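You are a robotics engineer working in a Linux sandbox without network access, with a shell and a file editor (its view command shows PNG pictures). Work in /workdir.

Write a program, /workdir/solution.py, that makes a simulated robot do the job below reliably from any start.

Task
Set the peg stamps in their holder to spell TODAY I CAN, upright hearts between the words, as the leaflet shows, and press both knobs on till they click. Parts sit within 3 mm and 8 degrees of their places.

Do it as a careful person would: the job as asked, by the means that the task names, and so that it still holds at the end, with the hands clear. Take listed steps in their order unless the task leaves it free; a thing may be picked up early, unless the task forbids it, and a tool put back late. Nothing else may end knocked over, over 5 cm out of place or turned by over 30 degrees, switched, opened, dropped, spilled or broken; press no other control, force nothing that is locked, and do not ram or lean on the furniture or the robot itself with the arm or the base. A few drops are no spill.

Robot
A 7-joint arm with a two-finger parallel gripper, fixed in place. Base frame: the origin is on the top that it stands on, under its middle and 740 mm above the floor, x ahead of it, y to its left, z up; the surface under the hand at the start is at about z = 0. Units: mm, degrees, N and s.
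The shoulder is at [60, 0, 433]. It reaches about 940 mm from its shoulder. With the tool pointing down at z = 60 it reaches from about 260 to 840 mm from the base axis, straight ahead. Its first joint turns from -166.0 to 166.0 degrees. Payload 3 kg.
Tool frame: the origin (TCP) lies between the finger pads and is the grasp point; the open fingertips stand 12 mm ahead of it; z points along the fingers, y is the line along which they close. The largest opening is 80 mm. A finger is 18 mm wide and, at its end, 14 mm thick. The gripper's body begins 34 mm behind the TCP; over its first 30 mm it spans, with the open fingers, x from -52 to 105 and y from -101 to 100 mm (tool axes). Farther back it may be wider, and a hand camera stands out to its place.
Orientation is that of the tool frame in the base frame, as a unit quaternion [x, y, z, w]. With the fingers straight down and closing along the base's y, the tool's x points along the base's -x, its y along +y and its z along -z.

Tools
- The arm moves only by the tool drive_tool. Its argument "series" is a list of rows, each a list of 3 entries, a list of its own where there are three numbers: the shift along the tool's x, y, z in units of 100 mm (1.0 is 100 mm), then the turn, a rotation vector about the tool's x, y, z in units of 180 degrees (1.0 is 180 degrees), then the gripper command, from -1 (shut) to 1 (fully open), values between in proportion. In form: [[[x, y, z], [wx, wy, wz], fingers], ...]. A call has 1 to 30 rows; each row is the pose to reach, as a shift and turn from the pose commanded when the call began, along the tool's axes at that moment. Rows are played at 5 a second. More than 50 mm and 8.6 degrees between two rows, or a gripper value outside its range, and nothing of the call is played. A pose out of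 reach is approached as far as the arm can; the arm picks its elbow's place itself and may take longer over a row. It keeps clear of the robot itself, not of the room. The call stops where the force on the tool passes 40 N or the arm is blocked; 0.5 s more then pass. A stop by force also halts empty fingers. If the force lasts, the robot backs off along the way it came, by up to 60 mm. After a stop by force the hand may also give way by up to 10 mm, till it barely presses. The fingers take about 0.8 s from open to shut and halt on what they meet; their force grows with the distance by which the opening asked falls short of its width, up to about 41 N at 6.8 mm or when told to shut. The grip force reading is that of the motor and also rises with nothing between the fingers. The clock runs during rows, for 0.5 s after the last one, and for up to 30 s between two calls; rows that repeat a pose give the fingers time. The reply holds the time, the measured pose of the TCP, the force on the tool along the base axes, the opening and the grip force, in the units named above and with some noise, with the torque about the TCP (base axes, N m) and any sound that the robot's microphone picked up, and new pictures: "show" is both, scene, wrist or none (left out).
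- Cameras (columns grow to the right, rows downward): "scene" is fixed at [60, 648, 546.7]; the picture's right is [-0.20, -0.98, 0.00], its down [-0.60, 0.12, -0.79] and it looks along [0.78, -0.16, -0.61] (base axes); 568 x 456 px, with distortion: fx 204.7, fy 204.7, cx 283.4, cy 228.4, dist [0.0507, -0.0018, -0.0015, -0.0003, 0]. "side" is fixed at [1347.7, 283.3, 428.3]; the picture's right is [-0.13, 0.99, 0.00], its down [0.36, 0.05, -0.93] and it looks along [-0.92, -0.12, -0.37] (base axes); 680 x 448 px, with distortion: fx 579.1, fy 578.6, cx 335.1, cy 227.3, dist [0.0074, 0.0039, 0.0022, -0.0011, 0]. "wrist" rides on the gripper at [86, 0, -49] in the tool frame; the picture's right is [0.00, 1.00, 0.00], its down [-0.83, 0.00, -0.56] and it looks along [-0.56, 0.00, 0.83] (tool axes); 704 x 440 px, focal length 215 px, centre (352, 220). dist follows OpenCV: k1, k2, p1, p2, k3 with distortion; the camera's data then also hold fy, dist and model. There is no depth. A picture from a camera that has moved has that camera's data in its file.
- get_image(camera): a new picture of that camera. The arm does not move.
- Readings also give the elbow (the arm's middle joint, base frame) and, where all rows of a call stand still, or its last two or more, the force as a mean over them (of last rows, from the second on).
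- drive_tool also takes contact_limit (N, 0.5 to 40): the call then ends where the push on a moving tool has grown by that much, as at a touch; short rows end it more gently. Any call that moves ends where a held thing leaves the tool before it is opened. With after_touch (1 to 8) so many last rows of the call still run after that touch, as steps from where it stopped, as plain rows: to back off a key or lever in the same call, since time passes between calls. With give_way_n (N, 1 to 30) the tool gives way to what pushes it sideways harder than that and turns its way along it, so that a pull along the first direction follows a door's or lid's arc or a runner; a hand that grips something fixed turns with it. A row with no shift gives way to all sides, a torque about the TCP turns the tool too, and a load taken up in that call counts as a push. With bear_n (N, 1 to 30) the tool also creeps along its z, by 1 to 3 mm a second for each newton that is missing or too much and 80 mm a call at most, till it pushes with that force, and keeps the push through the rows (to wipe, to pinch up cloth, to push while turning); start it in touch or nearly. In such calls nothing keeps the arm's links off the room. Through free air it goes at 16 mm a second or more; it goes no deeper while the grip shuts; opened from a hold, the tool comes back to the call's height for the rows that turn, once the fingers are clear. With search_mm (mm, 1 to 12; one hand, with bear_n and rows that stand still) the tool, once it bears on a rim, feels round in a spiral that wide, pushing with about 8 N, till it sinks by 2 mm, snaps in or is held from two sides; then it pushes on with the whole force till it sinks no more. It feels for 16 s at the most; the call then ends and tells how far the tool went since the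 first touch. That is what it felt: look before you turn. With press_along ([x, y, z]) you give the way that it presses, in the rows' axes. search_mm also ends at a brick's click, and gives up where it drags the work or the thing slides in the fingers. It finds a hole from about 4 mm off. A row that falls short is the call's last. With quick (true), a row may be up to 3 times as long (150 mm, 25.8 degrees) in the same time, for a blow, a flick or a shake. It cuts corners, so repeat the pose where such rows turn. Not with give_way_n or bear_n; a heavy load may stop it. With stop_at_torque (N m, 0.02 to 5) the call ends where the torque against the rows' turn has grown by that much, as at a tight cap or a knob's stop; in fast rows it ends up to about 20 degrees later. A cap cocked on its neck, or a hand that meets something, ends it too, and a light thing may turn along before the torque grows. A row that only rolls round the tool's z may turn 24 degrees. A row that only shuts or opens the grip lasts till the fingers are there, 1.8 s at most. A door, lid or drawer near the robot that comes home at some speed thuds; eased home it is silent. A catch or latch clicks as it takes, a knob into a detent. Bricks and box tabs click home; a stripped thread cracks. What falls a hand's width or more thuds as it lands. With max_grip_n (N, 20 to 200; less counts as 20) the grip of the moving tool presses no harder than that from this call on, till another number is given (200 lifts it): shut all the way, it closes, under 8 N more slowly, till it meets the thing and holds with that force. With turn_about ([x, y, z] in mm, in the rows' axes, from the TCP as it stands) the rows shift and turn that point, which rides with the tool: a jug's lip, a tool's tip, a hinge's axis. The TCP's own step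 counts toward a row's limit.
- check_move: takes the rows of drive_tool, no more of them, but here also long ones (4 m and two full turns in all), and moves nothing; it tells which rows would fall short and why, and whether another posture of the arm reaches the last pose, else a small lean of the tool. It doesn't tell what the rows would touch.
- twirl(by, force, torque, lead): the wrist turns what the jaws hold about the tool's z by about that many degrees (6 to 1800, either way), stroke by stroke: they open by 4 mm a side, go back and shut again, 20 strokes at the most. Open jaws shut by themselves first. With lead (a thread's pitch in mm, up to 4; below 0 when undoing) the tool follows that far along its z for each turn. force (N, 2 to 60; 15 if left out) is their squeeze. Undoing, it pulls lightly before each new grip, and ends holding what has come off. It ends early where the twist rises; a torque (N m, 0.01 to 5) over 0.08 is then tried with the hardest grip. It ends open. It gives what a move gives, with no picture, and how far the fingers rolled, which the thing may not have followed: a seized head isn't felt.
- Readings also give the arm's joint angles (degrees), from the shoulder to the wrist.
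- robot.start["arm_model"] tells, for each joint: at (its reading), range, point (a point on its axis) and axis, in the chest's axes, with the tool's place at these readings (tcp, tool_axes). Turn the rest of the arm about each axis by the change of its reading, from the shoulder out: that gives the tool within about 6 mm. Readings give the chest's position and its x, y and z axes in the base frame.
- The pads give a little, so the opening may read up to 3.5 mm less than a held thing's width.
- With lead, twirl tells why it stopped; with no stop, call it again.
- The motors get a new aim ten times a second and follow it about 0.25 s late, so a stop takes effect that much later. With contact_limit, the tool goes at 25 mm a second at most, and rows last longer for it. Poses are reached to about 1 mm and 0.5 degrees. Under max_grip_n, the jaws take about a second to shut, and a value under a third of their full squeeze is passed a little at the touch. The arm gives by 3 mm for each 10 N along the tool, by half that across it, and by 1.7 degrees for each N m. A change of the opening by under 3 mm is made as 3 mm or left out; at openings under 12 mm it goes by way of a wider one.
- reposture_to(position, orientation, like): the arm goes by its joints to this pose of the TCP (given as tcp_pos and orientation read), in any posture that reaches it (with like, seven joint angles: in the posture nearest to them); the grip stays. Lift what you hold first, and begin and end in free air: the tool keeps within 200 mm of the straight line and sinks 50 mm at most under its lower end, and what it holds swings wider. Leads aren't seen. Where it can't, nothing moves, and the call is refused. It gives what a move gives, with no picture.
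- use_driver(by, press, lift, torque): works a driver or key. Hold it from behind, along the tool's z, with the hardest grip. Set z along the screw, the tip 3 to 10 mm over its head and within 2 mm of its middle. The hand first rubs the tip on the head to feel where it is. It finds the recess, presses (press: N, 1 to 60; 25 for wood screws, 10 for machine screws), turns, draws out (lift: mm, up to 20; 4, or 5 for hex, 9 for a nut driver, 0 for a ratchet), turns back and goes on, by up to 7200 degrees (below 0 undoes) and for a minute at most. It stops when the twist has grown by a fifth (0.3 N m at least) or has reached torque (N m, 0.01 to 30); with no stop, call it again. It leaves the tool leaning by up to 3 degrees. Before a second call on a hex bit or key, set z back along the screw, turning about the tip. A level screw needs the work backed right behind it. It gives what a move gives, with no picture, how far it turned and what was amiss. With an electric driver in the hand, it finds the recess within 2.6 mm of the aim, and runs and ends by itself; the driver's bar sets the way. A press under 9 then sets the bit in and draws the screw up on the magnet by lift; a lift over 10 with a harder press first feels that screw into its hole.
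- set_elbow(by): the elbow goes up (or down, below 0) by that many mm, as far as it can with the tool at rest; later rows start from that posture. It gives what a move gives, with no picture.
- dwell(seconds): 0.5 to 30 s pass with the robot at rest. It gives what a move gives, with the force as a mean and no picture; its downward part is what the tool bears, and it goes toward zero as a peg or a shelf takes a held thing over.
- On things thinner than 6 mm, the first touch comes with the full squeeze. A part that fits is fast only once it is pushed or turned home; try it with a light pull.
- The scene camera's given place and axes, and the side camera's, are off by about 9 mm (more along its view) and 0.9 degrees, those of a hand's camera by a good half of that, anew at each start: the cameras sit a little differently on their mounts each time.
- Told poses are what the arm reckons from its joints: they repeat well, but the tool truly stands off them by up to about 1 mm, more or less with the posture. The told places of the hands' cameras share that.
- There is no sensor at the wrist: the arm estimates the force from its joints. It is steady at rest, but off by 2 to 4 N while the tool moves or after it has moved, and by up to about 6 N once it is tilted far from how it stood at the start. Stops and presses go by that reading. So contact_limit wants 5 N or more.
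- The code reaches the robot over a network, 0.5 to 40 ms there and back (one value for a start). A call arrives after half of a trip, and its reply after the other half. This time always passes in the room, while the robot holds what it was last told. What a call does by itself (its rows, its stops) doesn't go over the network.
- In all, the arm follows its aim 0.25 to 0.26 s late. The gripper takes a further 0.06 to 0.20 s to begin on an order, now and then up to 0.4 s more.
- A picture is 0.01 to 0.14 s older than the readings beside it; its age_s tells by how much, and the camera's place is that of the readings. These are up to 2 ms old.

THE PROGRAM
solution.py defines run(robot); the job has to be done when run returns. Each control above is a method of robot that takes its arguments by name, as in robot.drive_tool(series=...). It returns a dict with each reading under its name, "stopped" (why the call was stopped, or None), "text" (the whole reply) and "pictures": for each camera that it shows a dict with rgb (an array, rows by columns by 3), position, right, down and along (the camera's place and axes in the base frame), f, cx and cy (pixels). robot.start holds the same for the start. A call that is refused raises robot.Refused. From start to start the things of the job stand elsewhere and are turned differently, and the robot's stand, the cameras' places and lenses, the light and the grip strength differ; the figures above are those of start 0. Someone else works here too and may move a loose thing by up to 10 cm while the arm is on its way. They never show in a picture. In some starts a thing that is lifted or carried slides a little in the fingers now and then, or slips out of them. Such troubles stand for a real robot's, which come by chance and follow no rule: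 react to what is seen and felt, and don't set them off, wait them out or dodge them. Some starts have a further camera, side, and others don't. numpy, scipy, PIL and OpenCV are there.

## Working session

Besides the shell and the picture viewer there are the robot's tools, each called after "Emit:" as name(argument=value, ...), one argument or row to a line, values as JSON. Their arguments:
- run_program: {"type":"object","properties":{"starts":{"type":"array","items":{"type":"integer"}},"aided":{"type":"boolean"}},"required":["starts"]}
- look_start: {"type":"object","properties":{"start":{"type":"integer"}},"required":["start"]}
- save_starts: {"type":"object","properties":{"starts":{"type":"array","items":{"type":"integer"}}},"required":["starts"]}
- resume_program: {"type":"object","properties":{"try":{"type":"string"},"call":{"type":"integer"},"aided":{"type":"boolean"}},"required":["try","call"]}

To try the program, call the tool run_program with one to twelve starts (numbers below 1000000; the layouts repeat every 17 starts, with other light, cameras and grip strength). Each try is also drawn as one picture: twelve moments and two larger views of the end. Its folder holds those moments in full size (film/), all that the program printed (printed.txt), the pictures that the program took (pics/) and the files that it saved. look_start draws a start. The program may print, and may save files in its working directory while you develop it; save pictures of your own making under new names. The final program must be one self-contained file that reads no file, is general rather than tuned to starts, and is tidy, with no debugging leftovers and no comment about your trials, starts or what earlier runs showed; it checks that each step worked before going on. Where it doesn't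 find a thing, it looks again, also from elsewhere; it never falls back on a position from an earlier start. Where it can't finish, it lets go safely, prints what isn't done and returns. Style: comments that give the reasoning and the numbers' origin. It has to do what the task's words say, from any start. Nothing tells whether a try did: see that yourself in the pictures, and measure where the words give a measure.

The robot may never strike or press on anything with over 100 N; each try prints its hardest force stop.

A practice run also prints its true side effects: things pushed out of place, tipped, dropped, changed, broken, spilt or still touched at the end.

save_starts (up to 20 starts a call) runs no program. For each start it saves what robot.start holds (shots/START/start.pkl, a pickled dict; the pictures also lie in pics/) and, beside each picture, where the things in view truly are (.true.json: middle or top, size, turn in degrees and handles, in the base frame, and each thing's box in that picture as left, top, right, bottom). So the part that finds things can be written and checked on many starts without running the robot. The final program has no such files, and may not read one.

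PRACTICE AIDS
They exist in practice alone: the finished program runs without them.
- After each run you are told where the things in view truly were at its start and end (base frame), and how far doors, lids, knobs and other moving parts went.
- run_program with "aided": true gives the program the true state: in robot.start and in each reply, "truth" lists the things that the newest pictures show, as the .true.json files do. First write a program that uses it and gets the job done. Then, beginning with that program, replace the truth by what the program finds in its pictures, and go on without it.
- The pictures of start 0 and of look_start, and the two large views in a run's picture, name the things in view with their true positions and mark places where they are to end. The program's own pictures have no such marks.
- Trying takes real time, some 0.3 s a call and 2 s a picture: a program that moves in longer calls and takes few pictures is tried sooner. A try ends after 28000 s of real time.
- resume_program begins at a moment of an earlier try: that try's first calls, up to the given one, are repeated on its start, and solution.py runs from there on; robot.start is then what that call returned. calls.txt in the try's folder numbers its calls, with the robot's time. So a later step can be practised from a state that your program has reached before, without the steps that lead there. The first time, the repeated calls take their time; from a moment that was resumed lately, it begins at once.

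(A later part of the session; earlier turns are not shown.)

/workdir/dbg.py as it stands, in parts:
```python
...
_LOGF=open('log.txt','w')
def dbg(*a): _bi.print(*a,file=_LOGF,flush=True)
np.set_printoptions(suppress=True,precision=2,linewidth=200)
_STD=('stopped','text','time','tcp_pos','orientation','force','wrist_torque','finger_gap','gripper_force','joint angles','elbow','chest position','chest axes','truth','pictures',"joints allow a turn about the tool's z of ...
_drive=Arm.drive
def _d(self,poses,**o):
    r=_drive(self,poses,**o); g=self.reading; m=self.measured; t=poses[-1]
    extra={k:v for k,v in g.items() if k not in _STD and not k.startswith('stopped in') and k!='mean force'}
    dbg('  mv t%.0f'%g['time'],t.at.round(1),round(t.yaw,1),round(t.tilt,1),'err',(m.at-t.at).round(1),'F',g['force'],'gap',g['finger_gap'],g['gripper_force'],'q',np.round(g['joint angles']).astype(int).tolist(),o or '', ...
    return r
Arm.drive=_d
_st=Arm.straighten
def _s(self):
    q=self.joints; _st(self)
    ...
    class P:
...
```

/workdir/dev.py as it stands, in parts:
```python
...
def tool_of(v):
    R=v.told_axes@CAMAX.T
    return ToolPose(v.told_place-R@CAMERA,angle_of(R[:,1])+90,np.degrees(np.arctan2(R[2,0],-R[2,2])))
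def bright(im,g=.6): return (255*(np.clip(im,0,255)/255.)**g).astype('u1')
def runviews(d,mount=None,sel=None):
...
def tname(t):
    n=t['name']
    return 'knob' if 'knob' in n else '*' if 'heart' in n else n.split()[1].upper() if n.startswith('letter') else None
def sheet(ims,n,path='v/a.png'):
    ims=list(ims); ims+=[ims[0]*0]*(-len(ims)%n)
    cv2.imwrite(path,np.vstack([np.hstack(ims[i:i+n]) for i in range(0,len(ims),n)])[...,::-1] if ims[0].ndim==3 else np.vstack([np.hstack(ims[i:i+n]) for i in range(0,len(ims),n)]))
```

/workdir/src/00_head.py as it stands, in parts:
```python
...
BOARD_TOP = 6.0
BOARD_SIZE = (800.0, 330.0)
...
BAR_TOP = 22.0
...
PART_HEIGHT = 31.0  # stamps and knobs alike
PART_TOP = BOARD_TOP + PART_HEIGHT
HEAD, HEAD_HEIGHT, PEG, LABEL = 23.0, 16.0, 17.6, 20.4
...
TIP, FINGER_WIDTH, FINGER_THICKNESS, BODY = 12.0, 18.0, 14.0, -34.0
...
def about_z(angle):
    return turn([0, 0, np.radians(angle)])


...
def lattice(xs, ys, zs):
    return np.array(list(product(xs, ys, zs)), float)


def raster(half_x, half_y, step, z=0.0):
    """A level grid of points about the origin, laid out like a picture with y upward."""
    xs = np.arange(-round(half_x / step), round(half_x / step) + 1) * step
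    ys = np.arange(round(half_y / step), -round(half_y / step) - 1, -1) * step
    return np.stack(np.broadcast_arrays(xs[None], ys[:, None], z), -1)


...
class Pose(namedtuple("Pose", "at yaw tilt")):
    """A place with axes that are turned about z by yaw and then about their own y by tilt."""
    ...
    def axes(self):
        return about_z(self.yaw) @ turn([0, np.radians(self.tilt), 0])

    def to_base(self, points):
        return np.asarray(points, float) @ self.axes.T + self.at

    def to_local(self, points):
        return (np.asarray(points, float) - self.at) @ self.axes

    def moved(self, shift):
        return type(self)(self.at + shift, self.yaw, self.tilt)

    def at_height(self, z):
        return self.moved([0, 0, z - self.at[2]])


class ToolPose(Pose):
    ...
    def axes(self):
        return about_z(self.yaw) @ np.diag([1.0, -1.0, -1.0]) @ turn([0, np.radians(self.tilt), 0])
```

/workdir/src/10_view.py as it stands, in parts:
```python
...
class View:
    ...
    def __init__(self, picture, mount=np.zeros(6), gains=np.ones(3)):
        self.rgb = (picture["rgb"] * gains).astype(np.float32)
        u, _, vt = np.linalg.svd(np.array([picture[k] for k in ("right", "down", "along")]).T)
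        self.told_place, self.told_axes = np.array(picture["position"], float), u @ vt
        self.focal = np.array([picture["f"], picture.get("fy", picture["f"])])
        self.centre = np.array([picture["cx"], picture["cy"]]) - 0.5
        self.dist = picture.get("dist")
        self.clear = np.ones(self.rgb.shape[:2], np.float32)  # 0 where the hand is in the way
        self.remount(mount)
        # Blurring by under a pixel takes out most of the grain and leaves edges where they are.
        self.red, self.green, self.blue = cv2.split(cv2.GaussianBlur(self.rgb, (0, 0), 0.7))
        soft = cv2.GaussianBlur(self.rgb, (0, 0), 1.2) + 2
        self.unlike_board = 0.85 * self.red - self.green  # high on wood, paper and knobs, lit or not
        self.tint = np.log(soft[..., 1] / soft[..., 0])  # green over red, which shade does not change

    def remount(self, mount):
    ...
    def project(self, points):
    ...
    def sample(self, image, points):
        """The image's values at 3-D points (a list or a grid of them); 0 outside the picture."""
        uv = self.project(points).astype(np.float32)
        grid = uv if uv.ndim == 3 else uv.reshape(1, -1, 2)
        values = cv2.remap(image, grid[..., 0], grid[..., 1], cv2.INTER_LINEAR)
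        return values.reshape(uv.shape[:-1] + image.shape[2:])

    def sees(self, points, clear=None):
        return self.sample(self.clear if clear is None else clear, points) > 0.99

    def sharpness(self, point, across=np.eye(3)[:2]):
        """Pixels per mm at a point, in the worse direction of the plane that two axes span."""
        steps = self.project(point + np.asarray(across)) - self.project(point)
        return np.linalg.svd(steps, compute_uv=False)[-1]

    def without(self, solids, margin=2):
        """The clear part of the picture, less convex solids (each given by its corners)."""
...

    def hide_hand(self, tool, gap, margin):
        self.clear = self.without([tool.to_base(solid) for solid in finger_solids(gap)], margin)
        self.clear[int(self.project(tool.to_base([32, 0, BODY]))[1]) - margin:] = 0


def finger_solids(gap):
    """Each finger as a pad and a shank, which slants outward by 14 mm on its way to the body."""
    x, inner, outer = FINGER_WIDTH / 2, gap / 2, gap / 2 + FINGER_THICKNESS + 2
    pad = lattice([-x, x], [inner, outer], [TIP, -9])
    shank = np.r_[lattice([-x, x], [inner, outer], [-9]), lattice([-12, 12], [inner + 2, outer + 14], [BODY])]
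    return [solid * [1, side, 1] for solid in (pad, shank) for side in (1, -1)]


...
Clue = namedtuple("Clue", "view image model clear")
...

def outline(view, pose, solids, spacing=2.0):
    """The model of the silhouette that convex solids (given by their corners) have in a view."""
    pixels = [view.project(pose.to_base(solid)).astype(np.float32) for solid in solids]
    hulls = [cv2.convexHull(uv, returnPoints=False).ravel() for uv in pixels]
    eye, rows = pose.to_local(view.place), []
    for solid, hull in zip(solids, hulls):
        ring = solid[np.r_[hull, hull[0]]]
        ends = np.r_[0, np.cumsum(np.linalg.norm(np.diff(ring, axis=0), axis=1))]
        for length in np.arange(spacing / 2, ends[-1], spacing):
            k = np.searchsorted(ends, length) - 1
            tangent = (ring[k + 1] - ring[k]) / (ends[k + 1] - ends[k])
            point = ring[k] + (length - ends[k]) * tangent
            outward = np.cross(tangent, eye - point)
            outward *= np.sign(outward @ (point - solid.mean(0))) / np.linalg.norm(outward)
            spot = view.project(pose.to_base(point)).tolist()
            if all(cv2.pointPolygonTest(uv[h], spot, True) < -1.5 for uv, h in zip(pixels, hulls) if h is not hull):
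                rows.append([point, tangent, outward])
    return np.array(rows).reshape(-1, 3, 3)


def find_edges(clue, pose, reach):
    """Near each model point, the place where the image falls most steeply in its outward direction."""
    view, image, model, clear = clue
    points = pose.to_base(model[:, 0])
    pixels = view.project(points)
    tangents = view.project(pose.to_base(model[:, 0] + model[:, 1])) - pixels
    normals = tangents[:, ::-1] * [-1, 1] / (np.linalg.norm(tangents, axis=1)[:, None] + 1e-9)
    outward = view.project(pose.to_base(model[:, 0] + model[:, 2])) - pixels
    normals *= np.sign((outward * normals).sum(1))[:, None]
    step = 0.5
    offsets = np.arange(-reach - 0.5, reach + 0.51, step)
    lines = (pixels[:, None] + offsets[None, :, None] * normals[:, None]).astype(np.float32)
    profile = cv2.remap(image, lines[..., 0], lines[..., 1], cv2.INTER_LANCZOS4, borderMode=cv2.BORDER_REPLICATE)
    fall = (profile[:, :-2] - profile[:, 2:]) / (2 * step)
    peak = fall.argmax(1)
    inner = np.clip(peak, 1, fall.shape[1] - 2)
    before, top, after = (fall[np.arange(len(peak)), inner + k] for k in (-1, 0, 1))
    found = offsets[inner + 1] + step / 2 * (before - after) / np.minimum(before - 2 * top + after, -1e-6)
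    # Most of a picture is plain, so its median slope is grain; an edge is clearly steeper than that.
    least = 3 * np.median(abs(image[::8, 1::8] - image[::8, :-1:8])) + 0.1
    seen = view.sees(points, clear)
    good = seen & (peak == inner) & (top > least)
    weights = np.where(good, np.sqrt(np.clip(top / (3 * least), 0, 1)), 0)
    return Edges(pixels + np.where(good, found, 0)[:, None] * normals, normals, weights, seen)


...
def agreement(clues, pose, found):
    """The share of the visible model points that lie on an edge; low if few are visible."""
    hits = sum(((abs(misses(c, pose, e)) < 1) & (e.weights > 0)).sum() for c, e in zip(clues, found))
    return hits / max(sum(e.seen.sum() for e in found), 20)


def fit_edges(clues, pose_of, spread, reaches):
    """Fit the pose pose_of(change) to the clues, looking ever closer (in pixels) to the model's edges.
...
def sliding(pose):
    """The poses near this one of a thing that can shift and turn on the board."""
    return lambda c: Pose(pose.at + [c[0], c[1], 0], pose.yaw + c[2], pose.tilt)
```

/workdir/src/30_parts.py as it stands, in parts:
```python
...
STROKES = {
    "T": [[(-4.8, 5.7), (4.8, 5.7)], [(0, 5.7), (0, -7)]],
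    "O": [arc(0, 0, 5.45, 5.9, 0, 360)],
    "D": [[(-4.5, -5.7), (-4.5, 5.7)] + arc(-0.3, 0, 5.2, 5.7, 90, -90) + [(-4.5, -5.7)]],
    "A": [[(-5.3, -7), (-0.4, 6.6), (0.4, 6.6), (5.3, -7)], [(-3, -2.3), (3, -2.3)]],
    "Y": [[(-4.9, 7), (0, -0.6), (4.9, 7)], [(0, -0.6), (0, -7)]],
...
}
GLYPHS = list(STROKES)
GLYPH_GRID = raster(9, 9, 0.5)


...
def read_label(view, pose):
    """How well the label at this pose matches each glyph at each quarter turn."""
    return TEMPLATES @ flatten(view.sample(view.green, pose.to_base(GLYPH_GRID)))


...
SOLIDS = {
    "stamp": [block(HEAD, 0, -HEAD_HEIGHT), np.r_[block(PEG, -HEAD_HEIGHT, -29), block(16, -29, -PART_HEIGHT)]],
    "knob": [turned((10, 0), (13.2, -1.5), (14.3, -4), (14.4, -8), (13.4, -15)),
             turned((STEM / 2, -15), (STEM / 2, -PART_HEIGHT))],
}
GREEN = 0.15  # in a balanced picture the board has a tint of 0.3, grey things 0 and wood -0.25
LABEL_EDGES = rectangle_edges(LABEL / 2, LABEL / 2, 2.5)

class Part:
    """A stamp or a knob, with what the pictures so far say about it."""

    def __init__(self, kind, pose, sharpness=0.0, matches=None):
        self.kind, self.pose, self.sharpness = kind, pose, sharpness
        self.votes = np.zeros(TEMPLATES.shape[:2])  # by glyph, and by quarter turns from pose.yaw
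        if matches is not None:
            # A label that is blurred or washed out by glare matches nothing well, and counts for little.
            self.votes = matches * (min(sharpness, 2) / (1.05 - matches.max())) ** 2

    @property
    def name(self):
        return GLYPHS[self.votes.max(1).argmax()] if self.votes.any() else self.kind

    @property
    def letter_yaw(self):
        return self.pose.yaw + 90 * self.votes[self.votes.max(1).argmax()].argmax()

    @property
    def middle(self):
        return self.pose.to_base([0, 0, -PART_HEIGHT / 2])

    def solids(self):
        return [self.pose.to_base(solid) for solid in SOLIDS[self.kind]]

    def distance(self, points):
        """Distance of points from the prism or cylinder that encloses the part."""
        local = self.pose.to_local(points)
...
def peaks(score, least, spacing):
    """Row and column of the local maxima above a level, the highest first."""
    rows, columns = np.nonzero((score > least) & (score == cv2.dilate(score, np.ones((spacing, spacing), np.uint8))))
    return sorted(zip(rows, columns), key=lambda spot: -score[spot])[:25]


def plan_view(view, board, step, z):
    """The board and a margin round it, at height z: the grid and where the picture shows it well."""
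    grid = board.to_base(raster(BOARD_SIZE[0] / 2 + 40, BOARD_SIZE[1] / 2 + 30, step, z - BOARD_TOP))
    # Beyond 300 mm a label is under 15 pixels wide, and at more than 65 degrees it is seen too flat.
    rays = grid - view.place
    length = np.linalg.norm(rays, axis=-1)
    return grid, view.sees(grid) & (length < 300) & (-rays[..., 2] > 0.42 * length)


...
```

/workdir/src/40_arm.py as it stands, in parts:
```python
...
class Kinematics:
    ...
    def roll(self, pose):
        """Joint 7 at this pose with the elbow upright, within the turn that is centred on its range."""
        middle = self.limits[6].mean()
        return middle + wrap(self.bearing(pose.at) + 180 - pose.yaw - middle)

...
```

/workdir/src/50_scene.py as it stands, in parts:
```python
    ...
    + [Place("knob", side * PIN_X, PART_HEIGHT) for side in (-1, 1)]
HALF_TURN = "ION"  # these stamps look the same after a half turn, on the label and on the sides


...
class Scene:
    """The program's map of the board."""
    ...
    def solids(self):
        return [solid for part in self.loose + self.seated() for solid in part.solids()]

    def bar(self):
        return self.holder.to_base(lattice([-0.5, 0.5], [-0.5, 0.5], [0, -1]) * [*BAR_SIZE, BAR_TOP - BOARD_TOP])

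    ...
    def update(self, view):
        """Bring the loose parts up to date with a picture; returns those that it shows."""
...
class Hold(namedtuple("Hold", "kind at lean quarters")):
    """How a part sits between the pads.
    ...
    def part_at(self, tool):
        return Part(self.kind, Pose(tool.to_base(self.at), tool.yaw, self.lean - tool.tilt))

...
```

```bash
cd /workdir && wc -l src/*.py | tail -1; sed -n '/^stock/,$p' runs/008_start5/log.txt | cut -c1-260 | head -40; echo ======; grep -v '^  mv\|^  pic\|^  straight' runs/008_start2/log.txt | cut -c1-330; tail -12 runs/008_start2/log.txt | cut -c1-260
```

```text
 1298 total
stock [('D', [677.0, 329.0, 37.0], 270), ('*', [356.0, 328.0, 37.0], 266), ('knob', [545.0, 311.0, 37.0], 1), ('knob', [433.0, 309.0, 37.0], -1), ('Y', [757.0, 331.0, 37.0], 180), ('C', [775.0, 257.0, 37.0], 532), ('*', [827.0, 261.0, 37.0], 361), ('A', [828.0
pick T Grasp(quarters=2, skew=0, tilt=0) True
  mv t88 [259.5 246.5  84.9] 289.0 0.0 err [-0.   0.3  0. ] F [0.8, 0.5, 0.3] gap 35.0 0.1 q [49, 25, 6, 163, 19, -9, -72]   
  straighten [ 49.  25.   6. 163.  19.  -9. -72.] [ 49.  25.   6. 163.  18.  -9. -72.] [-0.2  0.1 -0.5]
  mv t91 [266.3 245.1  80. ] 281.0 0.0 err [-0.2  0.2 -0.2] F [-0.6, 2.7, -1.1] gap 35.0 0.1 q [48, 27, 7, 162, 21, -9, -68]   
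  straighten [ 48.  27.   7. 162.  21.  -9. -68.] [ 48.  27.   7. 162.  21.  -9. -68.] [ 0.  -0.  -0.3]
  pic 11
======
holder Pose(at=array([540.89, 132.78,  19.9 ]), yaw=178.10780952976515, tilt=0.0) 0.99
holder Pose(at=array([541.28, 132.84,  20.19]), yaw=178.06577420715507, tilt=0.0) 0.98
holder Pose(at=array([534.94, 132.5 ,  19.88]), yaw=178.14328370914262, tilt=0.0) 1.0
holder Pose(at=array([535.64, 125.85,  19.95]), yaw=177.90778521009375, tilt=0.0) 0.94
holder Pose(at=array([540.99, 126.6 ,  19.25]), yaw=178.06869123323884, tilt=0.0) 0.99
cal [ 4.46 -2.3  -3.65 -0.17 -0.57  0.26] Pose(at=array([538.41, 129.44,  22.  ]), yaw=177.6165584206397, tilt=0.0) [0.99 0.98 1.   0.99]
holder Pose(at=array([537.88, 129.45,  22.  ]), yaw=177.64271673944958, tilt=0.0) 1.0
stock [('knob', [484.0, 256.0, 37.0], 1), ('knob', [570.0, 263.0, 37.0], 2), ('D', [716.0, 262.0, 37.0], 264), ('Y', [794.0, 245.0, 37.0], 178), ('C', [790.0, 176.0, 37.0], 447), ('*', [860.0, 173.0, 37.0], 358), ('O', [788.0, 106.0, 37.0], 361), ('B', [863.0, 243.0, 37.0], 178), ('A', [847.0, 113.0, 37.0], 238), ('R', [217.0, 1
pick T Grasp(quarters=0, skew=0, tilt=0) True
  true held letter t stamp [0.39 0.22 0.5 ] yaw -1 tilt 0 exp 0
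  true held letter t stamp [ 0.43  0.32 -2.7 ] yaw 0 tilt 1 exp 0
held [-1.49  0.15 -3.15] [-1.12  0.15 -3.15] -0.7 0.86
holder Pose(at=array([538.24, 130.12,  22.  ]), yaw=177.62804972233076, tilt=0.0) 1.0
seat Place(name='T', x=-125.0, z=16.0) short 2.3 [0.07 0.05 2.3 ]
pick O Grasp(quarters=2, skew=0, tilt=0) True
pick O Grasp(quarters=0, skew=0, tilt=0) True
pick O Grasp(quarters=2, skew=0, tilt=0) True
  true held letter o stamp [ 1.34 -0.12  0.5 ] yaw 0 tilt 0 exp 0
  true held letter o stamp [ 1.15 -0.16  0.3 ] yaw 0 tilt 1 exp 0
held [-0.12 -0.21 -0.28] [ 0.45 -0.21 -0.28] -1.1 0.75
holder Pose(at=array([538.29, 130.  ,  22.  ]), yaw=177.64222861641971, tilt=0.0) 0.99
seat Place(name='O', x=-100.0, z=16.0) short -0.3 [ 0.54  0.21 -0.3 ]
pick D Grasp(quarters=0, skew=0, tilt=0) True
pick D Grasp(quarters=0, skew=0, tilt=0) True
  true held letter d stamp [-0.03 -0.89  0.5 ] yaw 0 tilt 1 exp 0
  true held letter d stamp [ 0.98  0.04 -3.8 ] yaw 0 tilt 1 exp 0
held [-8.78  0.12  0.38] [-27.37   0.12   6.57] 36.8 0.25
holder Pose(at=array([538.39, 129.59,  22.  ]), yaw=177.5916914800356, tilt=0.0) 0.99
seat Place(name='D', x=-75.0, z=16.0) short 3.2 [ 0.26 -0.24  3.2 ]
pick A Grasp(quarters=0, skew=0, tilt=-10) True
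  true held letter a stamp [ 1.95 -0.33  0.5 ] yaw 1 tilt 0 exp 0
  true held letter a stamp [1.82 0.04 0.7 ] yaw 0 tilt 0 exp 0
held [-0.31  0.12 -0.1 ] [-0.63  0.12 -0.1 ] 0.6 0.89
holder Pose(at=array([538.34, 129.5 ,  22.  ]), yaw=177.6882679031168, tilt=0.0) 0.86
seat Place(name='A', x=-50.0, z=16.0) short -0.3 [ 0.39  0.18 -0.3 ]
pick Y Grasp(quarters=0, skew=0, tilt=0) True
  true held letter y stamp [ 1.36 -0.04  0.5 ] yaw 0 tilt 0 exp 0
  true held letter y stamp [ 1.85 -0.43  0.4 ] yaw 0 tilt 0 exp 0
held [-1.89  0.15 -0.19] [-4.73  0.15 -0.06] 5.3 0.81
holder Pose(at=array([538.37, 129.31,  22.01]), yaw=177.6018592754559, tilt=0.0) 0.99
seat Place(name='Y', x=-25.0, z=16.0) short 14.6 [-0.49 -0.06 14.59]
searched -0.2 [ 0.11 -0.96 -0.21]
pick * Grasp(quarters=2, skew=0, tilt=0) True
  true held heart stamp [ 1.01 -0.41  0.5 ] yaw 0 tilt 0 exp 0
  pic 37
pick * Grasp(quarters=2, skew=0, tilt=0) True
  mv t231 [363.1 278.4  80. ] 241.4 0.0 err [-0.1  0.7  0.1] F [1.8, -0.5, 0.6] gap 35.4 0.1 q [37, 30, 1, 148, -21, 3, -2]   
  straighten [ 37.  30.   1. 148. -21.   3.  -2.] [ 42.  30.   0. 148.  -2.   2. -17.] [0.1 0.3 0. ]
  pic 38
  mv t235 [362.5 278.9  60. ] 241.0 0.0 err [ 0.1 -0.3  0.1] F [1.2, -0.4, -0.3] gap 35.4 0.0 q [42, 33, 0, 147, -2, 0, -17]   
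  mv t237 [362.5 278.9  34.5] 241.0 0.0 err [ 0.4 -0.1 -0.2] F [1.2, -0.5, 1.4] gap 35.4 0.1 q [43, 38, 0, 144, -2, -3, -17] {'contact_limit': 8}  
  mv t238 [362.5 278.9  34.5] 241.0 0.0 err [ 0.4 -0.1 -0.3] F [1.1, -0.4, 1.3] gap 22.4 29.1 q [43, 38, 0, 144, -2, -3, -17]   
  pic 39
  true held heart stamp [ 1.01 -0.41  0.5 ] yaw 0 tilt 0 exp 0
  mv t239 [362.5 278.9  80. ] 241.0 0.0 err [-0.2 -0.3  0.3] F [-0.2, -0.2, -1.3] gap 22.4 28.9 q [42, 29, 0, 149, -2, 2, -17]   
  mv t241 [479.7 179.2  76.8] 318.8 -0.0 err [-25.3  20.8   0.6] F [-1.4, 0.4, -0.6] gap 0.0 20.9 q [14, 32, 7, 141, -29, 8, -73]  stopped in row 8: the held thing left the tool; the commanded pose is  
```

```bash
cd /workdir && cat > t6.py <<'E'
from dev import *
V=runviews('008_start5')
for i,v in enumerate(V):
    print(i,v.rec['t'],[(t['centre'],t['yaw'],t['tilt'],t['size']) for t in v.rec['truth'] if tname(t)=='T'])
sheet([bright(v.rgb,.7) for v in V[-4:]],2)
E
python3 t6.py; sed -n '/^holder/,$p' runs/008_start5/log.txt | cut -c1-200 | tail -32
```

```text
0 7.5 [([267.0, 245.0, 22.0], 101.0, 0, [23.0, 23.0, 31.0])]
1 15.2 [([267.0, 245.0, 22.0], 101.0, 0, [23.0, 23.0, 31.0])]
2 23.6 [([267.0, 245.0, 22.0], 101.0, 0, [23.0, 23.0, 31.0])]
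3 26.0 [([267.0, 245.0, 22.0], 101.0, 0, [23.0, 23.0, 31.0])]
4 33.1 [([267.0, 245.0, 22.0], 101.0, 0, [23.0, 23.0, 31.0])]
5 46.7 [([267.0, 245.0, 22.0], 101.0, 0, [23.0, 23.0, 31.0])]
6 50.5 [([267.0, 245.0, 22.0], 101.0, 0, [23.0, 23.0, 31.0])]
7 57.9 [([267.0, 245.0, 22.0], 101.0, 0, [23.0, 23.0, 31.0])]
8 68.0 [([267.0, 245.0, 22.0], 101.0, 0, [23.0, 23.0, 31.0])]
9 72.0 [([267.0, 245.0, 22.0], 101.0, 0, [23.0, 23.0, 31.0])]
10 85.0 [([267.0, 245.0, 22.0], 101.0, 0, [23.0, 23.0, 31.0])]
11 93.0 [([331.0, 273.0, 18.0], 98.0, 90, [23.0, 23.0, 31.0])]
  mv t47 [541.  187.7 118. ] 115.2 0.0 err [-0.2  0.   0.1] F [-0.5, 1.9, -0.5] gap 80.2 0.0 q [29, 30, -6, 132, 10, 18, 79]   
  pic 5
holder Pose(at=array([508.31, 207.28,  21.19]), yaw=180.14949932315167, tilt=0.0) 0.99
  mv t50 [507.4 197.9  97.4] 180.2 15.0 err [ 0.4 -0.6 -0.7] F [-0.1, 0.4, -1.0] gap 80.2 0.0 q [10, 34, 12, 126, -2, 34, 22]   
  pic 6
holder Pose(at=array([503.75, 204.02,  22.04]), yaw=180.13124047992227, tilt=0.0) 0.98
cal [-0.78  3.01  1.67 -0.34 -0.36 -0.54] Pose(at=array([507.9 , 202.36,  22.  ]), yaw=180.5508402984153, tilt=0.0) [1.   0.98 1.   1.  ]
  mv t55 [505.5 245.1 149.4] 255.6 2.5 err [-0.7 -0.1 -0.4] F [0.6, 2.0, -0.8] gap 80.2 0.0 q [6, 27, 20, 132, -26, 26, -28]   
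  straighten [  6.  27.  20. 132. -26.  26. -28.] [ 31.  25.  -2. 133.  -2.  24. -44.] [0.3 0.4 0.1]
  mv t58 [505.1 254.6 159.8] 270.7 0.0 err [-0.4 -0.4  0.1] F [-0.1, 1.9, -1.1] gap 80.2 0.0 q [26, 23, 3, 134, -3, 22, -59]   
  pic 7
holder Pose(at=array([507.64, 202.44,  22.  ]), yaw=180.567129367644, tilt=0.0) 1.0
  mv t63 [523.1 269.7 144.2] 193.2 0.0 err [ 0.3 -0.4  0.2] F [-1.0, 0.3, 1.0] gap 80.2 0.1 q [42, 29, -10, 128, 13, 24, 8]   
  mv t66 [541.1 284.7 128.5] 115.7 0.0 err [ 0.2  0.6 -0.5] F [-0.1, 1.9, -0.4] gap 80.2 0.0 q [57, 36, -24, 122, 32, 28, 73]   
  straighten [ 57.  36. -24. 122.  32.  28.  73.] [ 32.  33.  -1. 123.   1.  24.  94.] [ 0.2 -0.2 -0.3]
  pic 8
  mv t72 [811.7 266.7 128.5] 180.7 0.0 err [-0.3 -0.1 -0. ] F [0.5, 1.2, 0.4] gap 80.2 0.1 q [16, 78, 10, 37, -10, 66, 21]   
  pic 9
  mv t75 [571.7 263.8 128.5] 251.1 0.0 err [-0.2  0.1  0.6] F [1.5, 1.3, 0.4] gap 80.2 0.2 q [2, 38, 23, 118, -30, 29, -24]   
  straighten [  2.  38.  23. 118. -30.  29. -24.] [ 26.  35.   1. 120.  -1.  25. -44.] [-0.5 -0.9 -0.8]
  mv t80 [331.7 260.8 128.5] 321.6 0.0 err [-0.1  0.3  0.6] F [0.0, 0.3, -1.0] gap 80.2 0.1 q [27, 18, 10, 157, -27, 6, -78]   
  straighten [ 27.  18.  10. 157. -27.   6. -78.] [ 41.  17.   2. 158.  -3.   5. -95.] [ 0.2 -0.   0.1]
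  mv t84 [198.3 259.2 128.5] 360.7 0.0 err [-0.1  0.1  0.1] F [-0.4, 1.6, -0.7] gap 80.2 0.2 q [61, 12, -5, 171, -20, -3, -105]   
  straighten [  61.   12.   -5.  171.  -20.   -3. -105.] [  61.   12.   -1.  171.   -5.   -3. -115.] [-0.1  0.3 -0.3]
  pic 10
stock [('D', [677.0, 329.0, 37.0], 270), ('*', [356.0, 328.0, 37.0], 266), ('knob', [545.0, 311.0, 37.0], 1), ('knob', [433.0, 309.0, 37.0], -1), ('Y', [757.0, 331.0, 37.0], 180), ('C', [775.0, 257.0,
pick T Grasp(quarters=2, skew=0, tilt=0) True
  mv t88 [259.5 246.5  84.9] 289.0 0.0 err [-0.   0.3  0. ] F [0.8, 0.5, 0.3] gap 35.0 0.1 q [49, 25, 6, 163, 19, -9, -72]   
  straighten [ 49.  25.   6. 163.  19.  -9. -72.] [ 49.  25.   6. 163.  18.  -9. -72.] [-0.2  0.1 -0.5]
  mv t91 [266.3 245.1  80. ] 281.0 0.0 err [-0.2  0.2 -0.2] F [-0.6, 2.7, -1.1] gap 35.0 0.1 q [48, 27, 7, 162, 21, -9, -68]   
  straighten [ 48.  27.   7. 162.  21.  -9. -68.] [ 48.  27.   7. 162.  21.  -9. -68.] [ 0.  -0.  -0.3]
  pic 11
```

View /workdir/v/a.png

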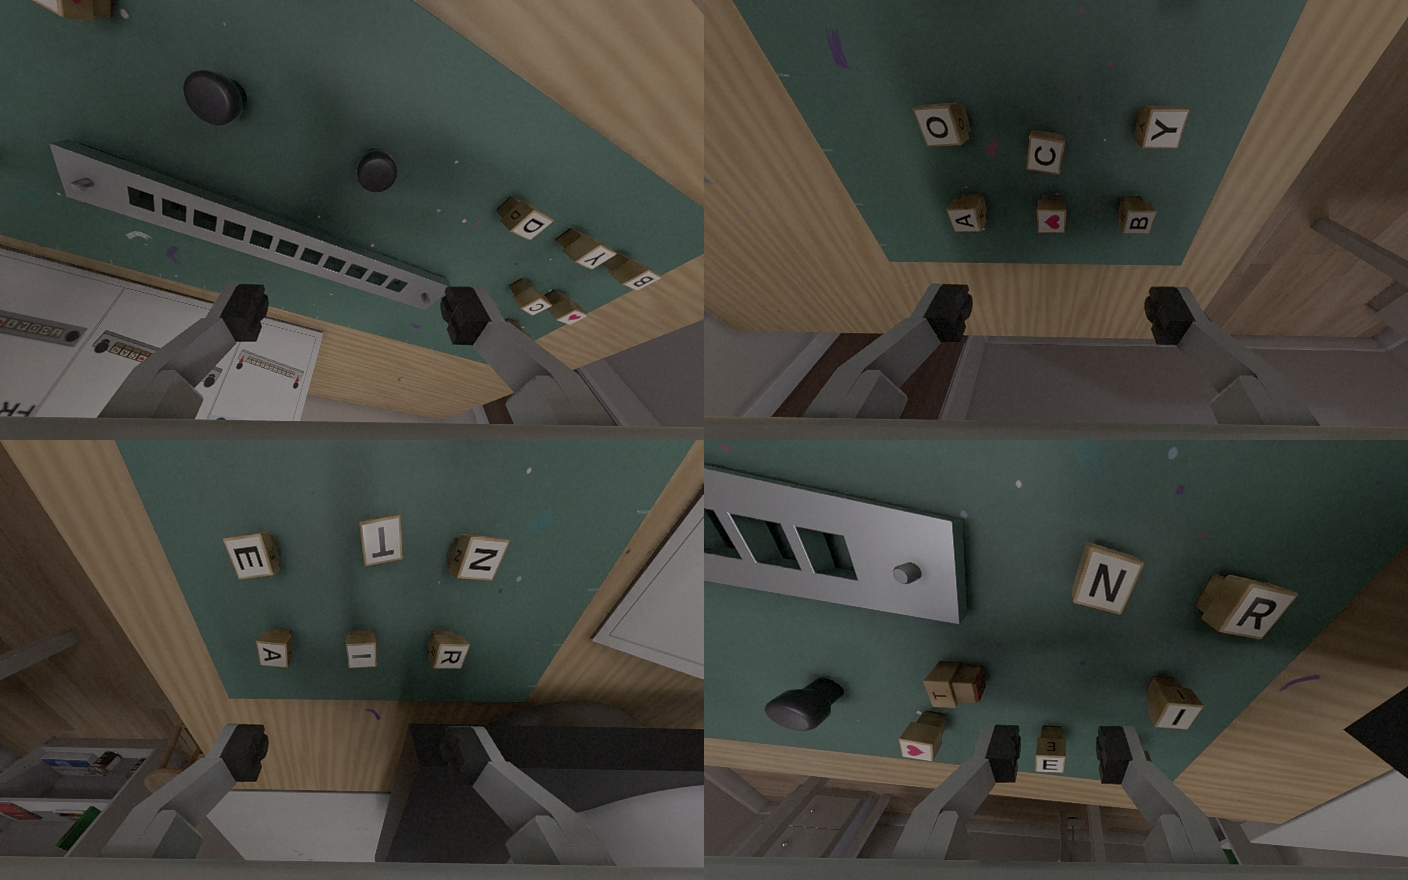

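```bash
cd /workdir && python3 - <<'E'
s=open('src/10_view.py').read()
i=s.index('def outline('); j=s.index('def find_edges')
s=s[:i]+'''def outline(view, pose, solids, spacing=2.0):
    """The model of the silhouette that convex solids (given by their corners) have in a view."""
    pixels = [view.project(pose.to_base(solid)).astype(np.float32) for solid in solids]
    hulls = [cv2.convexHull(uv, returnPoints=False).ravel() for uv in pixels]
    eye, models = pose.to_local(view.place), []
    for solid, hull in zip(solids, hulls):
        corners = solid[hull]
        sides = np.roll(corners, -1, axis=0) - corners
        ends = np.r_[0, np.cumsum(np.linalg.norm(sides, axis=1))]
        lengths = np.arange(spacing / 2, ends[-1], spacing)
        k = np.searchsorted(ends, lengths) - 1
        tangents = sides[k] / np.diff(ends)[k, None]
        points = corners[k] + (lengths - ends[k])[:, None] * tangents
        outward = np.cross(tangents, eye - points)
        outward *= (np.sign((outward * (points - solid.mean(0))).sum(1)) / np.linalg.norm(outward, axis=1))[:, None]
        free = [all(cv2.pointPolygonTest(uv[h], spot, True) < -1.5 for uv, h in zip(pixels, hulls) if h is not hull)
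                for spot in view.project(pose.to_base(points)).tolist()]
        models.append(np.stack([points, tangents, outward], 1)[np.array(free, bool)])
    return np.concatenate(models)


def edge_scores(clues, pose, shifts, width):
    """For a rough search: how well the image steps down across the model's edges, with the pose shifted.

    width is the distance in mm to either side of an edge. A step of a tenth of the picture's
    brightness counts in full, so that no single strong edge can outweigh the rest.
    """
    total, count = 0, 0
    for view, image, model, clear in clues:
        inner, outer = (pose.to_base(model[:, 0] + side * width * model[:, 2]) + shifts[:, None] for side in (-1, 1))
        seen = view.sees(outer, clear)
        step = (view.sample(image, inner) - view.sample(image, outer)) / (0.1 * view.brightness)
        total, count = total + (np.clip(step, -0.5, 1) * seen).sum(1), count + 0.7 * seen.sum(1) + 0.3 * len(model)
    return total / np.maximum(count, 1)


'''+s[j:]
s=s.replace('''        self.unlike_board =''','''        self.brightness = np.median(self.green[::4, ::4])
        self.unlike_board =''')
s=s.replace('''        self.tint = np.log(soft[..., 1] / soft[..., 0])  # green over red, which shade does not change
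''','''        # Ratios of colours, which shade does not change.
        self.tint = np.log(soft[..., 1] / soft[..., 0])  # board 0.3, grey things 0, wood -0.25
        self.wooden = (soft[..., 0] > 1.35 * soft[..., 2]).astype(np.float32)  # wood has twice as much red as blue
''')
s=s.replace('''    def hide_hand(self, tool, gap, margin):
        self.clear = self.without([tool.to_base(solid) for solid in finger_solids(gap)], margin)
        self.clear[int(self.project(tool.to_base([32, 0, BODY]))[1]) - margin:] = 0
''','''    def hide_hand(self, tool, gap, margin):
        self.clear = self.without([tool.to_base(solid) for solid in finger_solids(gap)], margin)
        self.clear[int(self.project(tool.to_base([32, 0, BODY]))[1]) - margin:] = 0
''')
open('src/10_view.py','w').write(s)

s=open('src/30_parts.py').read()
s=s.replace('GREEN = 0.15  # in a balanced picture the board has a tint of 0.3, grey things 0 and wood -0.25\n','GREEN = 0.15  # the tint halfway between grey things and the board\n')
s=s.replace('''    @property
    def letter_yaw(self):
        return self.pose.yaw + 90 * self.votes[self.votes.max(1).argmax()].argmax()
''','''    @property
    def letter_yaw(self):
        quarters = self.votes[self.votes.max(1).argmax()].argmax()
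        return self.pose.yaw + 90 * (quarters % 2 if self.name in HALF_TURN else quarters)

    @property
    def standing(self):
        """Whether it is known to stand upright, as opposed to a part that has fallen."""
        return self.sharpness > 0
''')
s=s.replace('GLYPHS = list(STROKES)\n','GLYPHS = list(STROKES)\nHALF_TURN = ("I", "O", "N")  # these stamps look the same after a half turn, on the label and on the sides\n')
i=s.index('def plan_view')
s=s[:i]+'''def on_board(board, points, margin=0.0):
    return (abs(board.to_local(points)[..., :2]) < np.array(BOARD_SIZE) / 2 + margin).all(-1)


def plan_view(view, board, step, z):
    """A grid at height z, in the board's axes, round the camera's foot; and where the picture shows it well.

    Parts are looked for up to 100 mm off the board, but not on the leaflet, which has pictures of them.
    """
    foot = board.to_base(board.to_local(view.place) * [1, 1, 0] + [0, 0, z - BOARD_TOP])
    grid = Pose(foot, board.yaw).to_base(raster(280, 280, step))
    # Beyond 300 mm a label is under 15 pixels wide, and at more than 65 degrees it is seen too flat.
    length = np.linalg.norm(grid - view.place, axis=-1)
    return grid, view.sees(grid) & (length < min(300, (view.place[2] - z) / 0.42)) & on_board(board, grid, 100) \\
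        & (board.to_local(grid)[..., 1] < BOARD_SIZE[1] / 2 + 15)


def grounded(view, board, point):
    """A point that was placed as if its part stood on the board; moved along the ray if it is off the board."""
    ray = point - view.place
    return point if on_board(board, point) else point - ray * BOARD_TOP / ray[2]


def fit_label(view, pose, reaches=(3, 2, 1.5)):
    """The stamp whose label lies near this pose, or None."""
    pose, share = fit_edges([Clue(view, view.blue, LABEL_EDGES, view.clear)], sliding(pose), [3, 3, 10], reaches)
    matches = read_label(view, pose)
    if share < 0.7 or matches.max() < 0.65 or not view.sees(pose.to_base(raster(10, 10, 10))).all():
        return None
    return Part("stamp", pose, view.sharpness(pose.at), matches)


def find_stamps(view, board):
    """Upright stamps: a label is bluer than the wood or board next to it on all four sides."""
    grid, shown = plan_view(view, board, 1.0, PART_TOP)
    level = np.log(view.sample(view.blue, grid) + 5)
    best, yaws = np.zeros(level.shape, np.float32), np.zeros(level.shape)
    for yaw in range(0, 90, 10):
        sides = []
        for side in range(4):
            across, along, _ = np.moveaxis(raster(16, 16, 1.0) @ about_z(yaw + 90 * side), -1, 0)
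            inner, outer = (np.clip(1.3 - abs(across - r), 0, 1) * (abs(along) < 9) for r in (8.7, 11.8))
            sides.append(cv2.filter2D(level, -1, inner / inner.sum() - outer / outer.sum()))
        score = np.min(sides, axis=0) * shown
        yaws[score > best], best = yaw, np.maximum(score, best)
    found = [fit_label(view, Pose(grounded(view, board, grid[spot]), board.yaw + yaws[spot]))
             for spot in peaks(best, 0.1, 21)]
    return [part for part in found if part]


def outline_clues(views, clears, kind, pose):
    return [Clue(view, view.unlike_board, outline(view, pose, SOLIDS[kind]), clear) for view, clear in zip(views, clears)]


def fit_outline(views, clears, kind, pose, pose_of=sliding, spread=(4, 4, 10)):
    """Fit a part's silhouette in one or more views; also gives the agreement."""
    for reaches in ((5, 3), (2, 2)):
        pose, share = fit_edges(outline_clues(views, clears, kind, pose), pose_of(pose), spread, reaches)
    return pose, share


def find_knobs(view, board, solids):
    """Upright knobs: grey discs on the green, at the height of their widest part."""
    step = 2.0
    grid, shown = plan_view(view, board, step, PART_TOP - 8)
    clear = view.without(solids)
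    grey = (abs(view.sample(view.tint, grid)) < GREEN) & view.sees(grid, clear)
    radius = np.linalg.norm(raster(26, 26, step), axis=-1)
    disc, ring = radius < 12, abs(radius - 22) < 4
    score = cv2.filter2D(grey.astype(np.float32), -1, disc / disc.sum() - ring / ring.sum())
    found = []
    for spot in peaks(cv2.GaussianBlur(score, (0, 0), 1) * shown * on_board(board, grid), 0.4, 15):
        pose, share = fit_outline([view], [clear], "knob", Pose(grid[spot], 0).at_height(PART_TOP))
        dbg("knob?", pose.at, round(share, 2), round(view.sharpness(pose.at), 1))
        if share > 0.65:
            found.append(Part("knob", pose, view.sharpness(pose.at)))
    return found


def find_strays(view, board, bar, solids):
    """Spots where something lies that is not on the map: not green on the board, or wood on the holder."""
    step = 2.0
    grid, shown = plan_view(view, board, step, BOARD_TOP + HEAD / 2)
    rim = board.to_base(lattice([-0.5, 0.5], [-0.5, 0.5], [0]) * [BOARD_SIZE[0] - 12, BOARD_SIZE[1] - 12, 0])
    behind = view.place + (grid - view.place) * (view.place[2] - BOARD_TOP) / (view.place[2] - grid[0, 0, 2])
    odd = (view.sample(view.wooden, grid) > 0.5) | (view.sample(view.tint, grid) < GREEN) & view.sees(grid, view.without([bar]))
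    odd &= view.sees(grid, view.without(solids, 3)) & on_board(board, behind, -6)
    disc = np.linalg.norm(raster(12, 12, step), axis=-1) < 11
    score = cv2.GaussianBlur(cv2.filter2D(odd.astype(np.float32), -1, disc / disc.sum()), (0, 0), 2) * shown
    return [(score[spot], grid[spot]) for spot in peaks(score, 0.4, 15)]


def resting(kind, middle, yaw, tilt):
    """The pose of a part with its middle above a point and its lowest corner on the board."""
    pose = Pose([middle[0], middle[1], 0], yaw, tilt)
    pose = pose.moved(pose.axes[:, 2] * [1, 1, 0] * PART_HEIGHT / 2)
    return pose.moved([0, 0, BOARD_TOP - pose.to_base(np.concatenate(SOLIDS[kind]))[:, 2].min()])


def tumbling(pose):
    """The poses near this one of a part that may lie any way; it turns about its middle."""
    def pose_of(c):
        middle = Pose(pose.to_base([0, 0, -PART_HEIGHT / 2]) + c[:3], pose.yaw + c[3], pose.tilt + c[4])
        return middle.moved(middle.axes[:, 2] * PART_HEIGHT / 2)
    return pose_of


def fit_fallen(views, clears, spot):
    """The part that lies near a spot, from its silhouettes in several views; or None."""
    ball = spot + lattice(*[np.linspace(-8, 8, 5)] * 3)
    kind = "stamp" if np.mean([view.sample(view.wooden, ball) for view in views]) > 0.3 else "knob"
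    shifts = lattice(np.arange(-18, 19, 3), np.arange(-18, 19, 3), [0, 5, 10, BAR_TOP - BOARD_TOP, -BOARD_TOP])
    rough = []
    for tilt in range(0, 181, 30):
        for yaw in range(0, 360 if tilt % 180 else 90, 15):
            pose = resting(kind, spot, yaw, tilt)
            # Lying flat on the board is far likelier than leaning on something.
            scores = edge_scores(outline_clues(views, clears, kind, pose), pose, shifts, 2.0) \\
                - 0.03 * (shifts[:, 2] != 0) - 0.03 * (tilt % 90 != 0)
            rough.append((scores.max(), pose.moved(shifts[scores.argmax()])))
    rough.sort(key=lambda r: -r[0])
    fits = [fit_outline(views, clears, kind, pose, tumbling, (4, 4, 3, 10, 8)) for _, pose in rough[:8]]
    pose, share = max(fits, key=lambda fit: fit[1])
    dbg("fallen?", kind, spot, [(round(float(r[0]), 2), r[1].yaw, r[1].tilt) for r in rough[:8]], [round(float(f[1]), 2) for f in fits], pose)
    return Part(kind, pose) if share > 0.45 else None


def held_clues(view, kind, pose):
    """What shows of a held part whatever is behind it; its far side is left out."""
    edges = outline(view, pose, SOLIDS[kind], 1.5)
    everywhere = np.ones_like(view.clear)
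    if kind == "knob":  # it is darker than the board and the holder, but not than the pads beside it
        return [Clue(view, -view.green, edges[abs(edges[:, 0, 1]) < 12.5], everywhere)]
    # Wood is redder than the board, the holder and the pads.
    return [Clue(view, view.red - view.blue, edges[edges[:, 0, 2] < -1], everywhere),
            Clue(view, view.blue, LABEL_EDGES[LABEL_EDGES[:, 2, 0] > -0.5], everywhere)]


def fit_held(view, kind, pose):
    """The pose of a part between the pads, which let it slide and tip in their own plane only."""
    def in_pads(base):
        return lambda c: tumbling(base)([*about_z(base.yaw) @ c[:3], 0, c[3]])

    shifts = lattice(np.arange(-10, 10.1, 1), [0], np.arange(-14, 8.1, 1)) @ about_z(pose.yaw).T
    rough = []
    for tip in range(-32, 33, 4):
        tipped = in_pads(pose)([0, 0, 0, tip])
        scores = edge_scores(held_clues(view, kind, tipped), tipped, shifts, 0.8) \\
            - 0.003 * np.linalg.norm(shifts, axis=1) - 0.001 * abs(tip)
        rough.append((scores.max(), tipped.moved(shifts[scores.argmax()])))
    rough.sort(key=lambda r: -r[0])
    fits = [fit_edges(held_clues(view, kind, start), in_pads(start), [2, 1, 2, 4], (2.5, 1.5)) for _, start in rough[:3]]
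    return max(fits, key=lambda fit: fit[1])


'''
s=s.replace('''    rim = board.to_base(lattice([-0.5, 0.5], [-0.5, 0.5], [0]) * [BOARD_SIZE[0] - 12, BOARD_SIZE[1] - 12, 0])
''','')
open('src/30_parts.py','w').write(s)
s=open('src/50_scene.py').read()
s=s.replace('HALF_TURN = "ION"  # these stamps look the same after a half turn, on the label and on the sides\n','')
open('src/50_scene.py','w').write(s)
s=open('dev.py').read()
s+='''
def dbg(*a):
    if os.environ.get('DBG'): print(*a)
np.set_printoptions(suppress=True,precision=2,linewidth=200)
def over(v,pose,kind,S=5,h=50,g=.5):
    u=v.project(pose.to_base([0,0,-12])).round().astype(int); x0,y0=u[0]-h,u[1]-h
    im=cv2.warpAffine(bright(v.rgb,g),np.array([[S,0,-x0*S],[0,S,-y0*S]],float),(2*h*S,2*h*S),flags=cv2.INTER_CUBIC)
    m=outline(v,pose,SOLIDS[kind],1.5)[:,0]
    if kind=='stamp': m=np.r_[m,LABEL_EDGES[:,0]]
    for a in (v.project(pose.to_base(m))-[x0,y0])*S: cv2.circle(im,tuple(int(round(k)) for k in a),1,(255,255,0),-1)
    return im
'''
open('dev.py','w').write(s)
E
cat > t10.py <<'E'
from dev import *
import time
ims=[]
V=runviews('008_start2')
for i,v in enumerate(V):
    if v.rec['hold']:
        h=Hold(*v.rec['hold']); P=h.part_at(tool_of(v)); t=min(v.rec['truth'],key=lambda t:np.linalg.norm(P.middle-t['centre']))
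        t0=time.time(); Q,sh=fit_held(v,h.kind,P.pose); P=P.pose
        print(i,'true',P.to_local(t['centre'])+[0,0,15.5],t['tilt'],'top',P.to_local(Q.at),'foot',P.to_local(Q.to_base([0,0,-31]))+[0,0,31],round(Q.tilt-P.tilt,1),round(sh,2),round(time.time()-t0,1))
V=runviews('007_start5')
for kind,idx,dz in (('stamp',(14,15,16,17,24,25,26,27,35,36,37,38),2.9),('knob',(45,46,47,48,49),4.4)):
    for i in idx:
        v=V[i]; t=tool_of(v); P=Pose(t.at+[0,0,dz],t.yaw)
        Q,sh=fit_held(v,kind,P)
        print(i,kind,'top',P.to_local(Q.at).round(2),'foot',(P.to_local(Q.to_base([0,0,-31]))+[0,0,31]).round(2),round(Q.tilt,1),round(sh,2))
V=runviews('008_start5'); v=V[-1]; board=Pose(*v.rec['board']); sc=Scene(); sc.board=board; sc.holder=Pose(*v.rec['holder'])
for w in V[-4:]: sc.update(w)
print([(p.name,p.pose.at.round()) for p in sc.loose])
S=find_strays(v,board,sc.bar(),sc.solids()); print(S)
t0=time.time(); p=fit_fallen([v],[v.without(sc.solids())],S[0][1]); print(p.pose,p.middle,time.time()-t0)
sheet([over(v,p.pose,p.kind)],1)
E
DBG=1 python3 t10.py
```

```text
16 true [0.61 0.54 0.56] 0 top [-0.91  0.01 -0.16] foot [-1.23  0.01 -0.16] 0.6 0.82 0.3
17 true [ 0.57  0.27 -2.26] 1 top [-0.78  0.03 -2.26] foot [-0.59  0.03 -2.26] -0.3 1.0 0.3
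22 true [ 1.65 -0.24  0.62] 0 top [ 0.35 -0.    0.22] foot [ 0.36 -0.    0.22] -0.0 0.92 0.3
23 true [1.45 0.09 0.51] 1 top [ 0.16  0.07 -0.  ] foot [0.56 0.07 0.  ] -0.7 0.89 0.3
27 true [ 0.17 -1.16  0.73] 1 top [ 0.29 -0.02  0.3 ] foot [ 0.17 -0.02  0.3 ] 0.2 0.93 0.3
28 true [ 1.25  0.18 -3.51] 1 top [-0.42  0.04 -3.71] foot [-0.4   0.04 -3.71] -0.0 0.89 0.3
31 true [ 2.33 -0.5   0.89] 0 top [0.87 0.04 0.57] foot [0.9  0.04 0.57] -0.1 0.94 0.3
32 true [1.82 0.01 0.96] 0 top [0.2  0.05 0.14] foot [0.62 0.05 0.14] -0.8 0.84 0.3
35 true [1.84 0.05 0.51] 0 top [ 0.85 -0.1   0.45] foot [ 0.93 -0.1   0.45] -0.1 0.92 0.3
36 true [ 2.23 -0.52  0.49] 0 top [ 0.42  0.   -0.12] foot [ 1.3   0.   -0.11] -1.6 0.87 0.3
39 true [ 0.97 -0.7   0.75] 0 top [-0.02  0.01  0.21] foot [-0.19  0.01  0.21] 0.3 0.89 0.3
14 stamp top [-2.22 -0.08 -0.28] foot [-2.81 -0.08 -0.28] 1.1 0.91
15 stamp top [-1.87 -0.13 -0.33] foot [-1.56 -0.13 -0.33] -0.6 0.99
16 stamp top [-2.06 -0.1  -0.53] foot [-1.59 -0.1  -0.52] -0.9 0.97
17 stamp top [-2.1  -0.06 -0.34] foot [-2.3  -0.06 -0.34] 0.4 0.97
24 stamp top [-2.03 -0.15  0.08] foot [-2.43 -0.15  0.08] 0.7 0.95
25 stamp top [-1.73 -0.12 -0.02] foot [-1.21 -0.12 -0.02] -0.9 1.0
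26 stamp top [-1.76 -0.12  0.08] foot [-1.8  -0.12  0.08] 0.1 1.0
27 stamp top [-2.   -0.17 -0.02] foot [-2.21 -0.17 -0.02] 0.4 1.0
35 stamp top [-1.67 -0.11 -0.37] foot [-1.24 -0.11 -0.37] -0.8 1.0
36 stamp top [-1.67 -0.1  -0.43] foot [-1.2  -0.1  -0.43] -0.9 0.97
37 stamp top [-1.56 -0.06 -0.42] foot [-0.87 -0.06 -0.41] -1.3 0.81
38 stamp top [ 4.1  -0.14  5.17] foot [-9.19 -0.14  8.16] 25.4 0.65
45 knob top [-0.27  0.18  0.86] foot [1.01 0.18 0.89] -2.4 0.7
46 knob top [-0.05 -0.07  0.53] foot [ 0.31 -0.07  0.53] -0.7 0.98
47 knob top [-0.05 -0.06  0.5 ] foot [ 0.22 -0.06  0.5 ] -0.5 0.86
48 knob top [ 0.47 -0.09  0.56] foot [ 0.17 -0.09  0.56] 0.5 0.95
49 knob top [ 0.69 -0.06  0.58] foot [ 0.12 -0.06  0.58] 1.0 0.95
knob? [433.28 308.54  37.  ] 0.93 1.5
knob? [545.05 311.37  37.  ] 0.94 1.3
knob? [99.66 79.87 37.  ] 0.13 0.5
knob? [433.85 308.57  37.  ] 0.97 0.8
knob? [421.14 218.39  37.  ] 0.08 1.5
[('D', array([677., 329.,  37.])), ('Y', array([757., 331.,  37.])), ('knob', array([433., 309.,  37.])), ('knob', array([545., 311.,  37.])), ('C', array([775., 257.,  37.])), ('*', array([827., 261.,  37.])), ('A', array([828., 191.,  37.])), ('O', array([758., 190.,  37.])), ('B', array([827., 331.,  37.])), ('E', array([257., 324.,  37.])), ('N', array([257., 185.,  37.])), ('I', array([187., 253.,  37.])), ('R', array([187., 184.,  37.])), ('A', array([186., 323.,  37.])), ('*', array([356., 328.,  37.]))]
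[(np.float32(0.9967897), array([333.07, 275.14,  17.5 ])), (np.float32(0.55716807), array([435.72, 222.39,  17.5 ]))]
fallen? stamp [333.07 275.14  17.5 ] [(0.97, 0.0, 90.0), (0.97, 15.0, 90.0), (0.93, 90.0, 150.0), (0.93, 270.0, 60.0), (0.91, 30.0, 90.0), (0.91, 105.0, 150.0), (0.9, 105.0, 120.0), (0.9, 285.0, 30.0)] [0.91, 0.91, 0.49, 0.29, 0.91, 0.5, 0.4, 0.49] Pose(at=array([346.17, 277.52,  15.11]), yaw=9.481019659894159, tilt=91.16510440127243)
Pose(at=array([346.17, 277.52,  15.11]), yaw=9.481019659894159, tilt=91.16510440127243) [330.88 274.96  15.43] 2.3452155590057373
```

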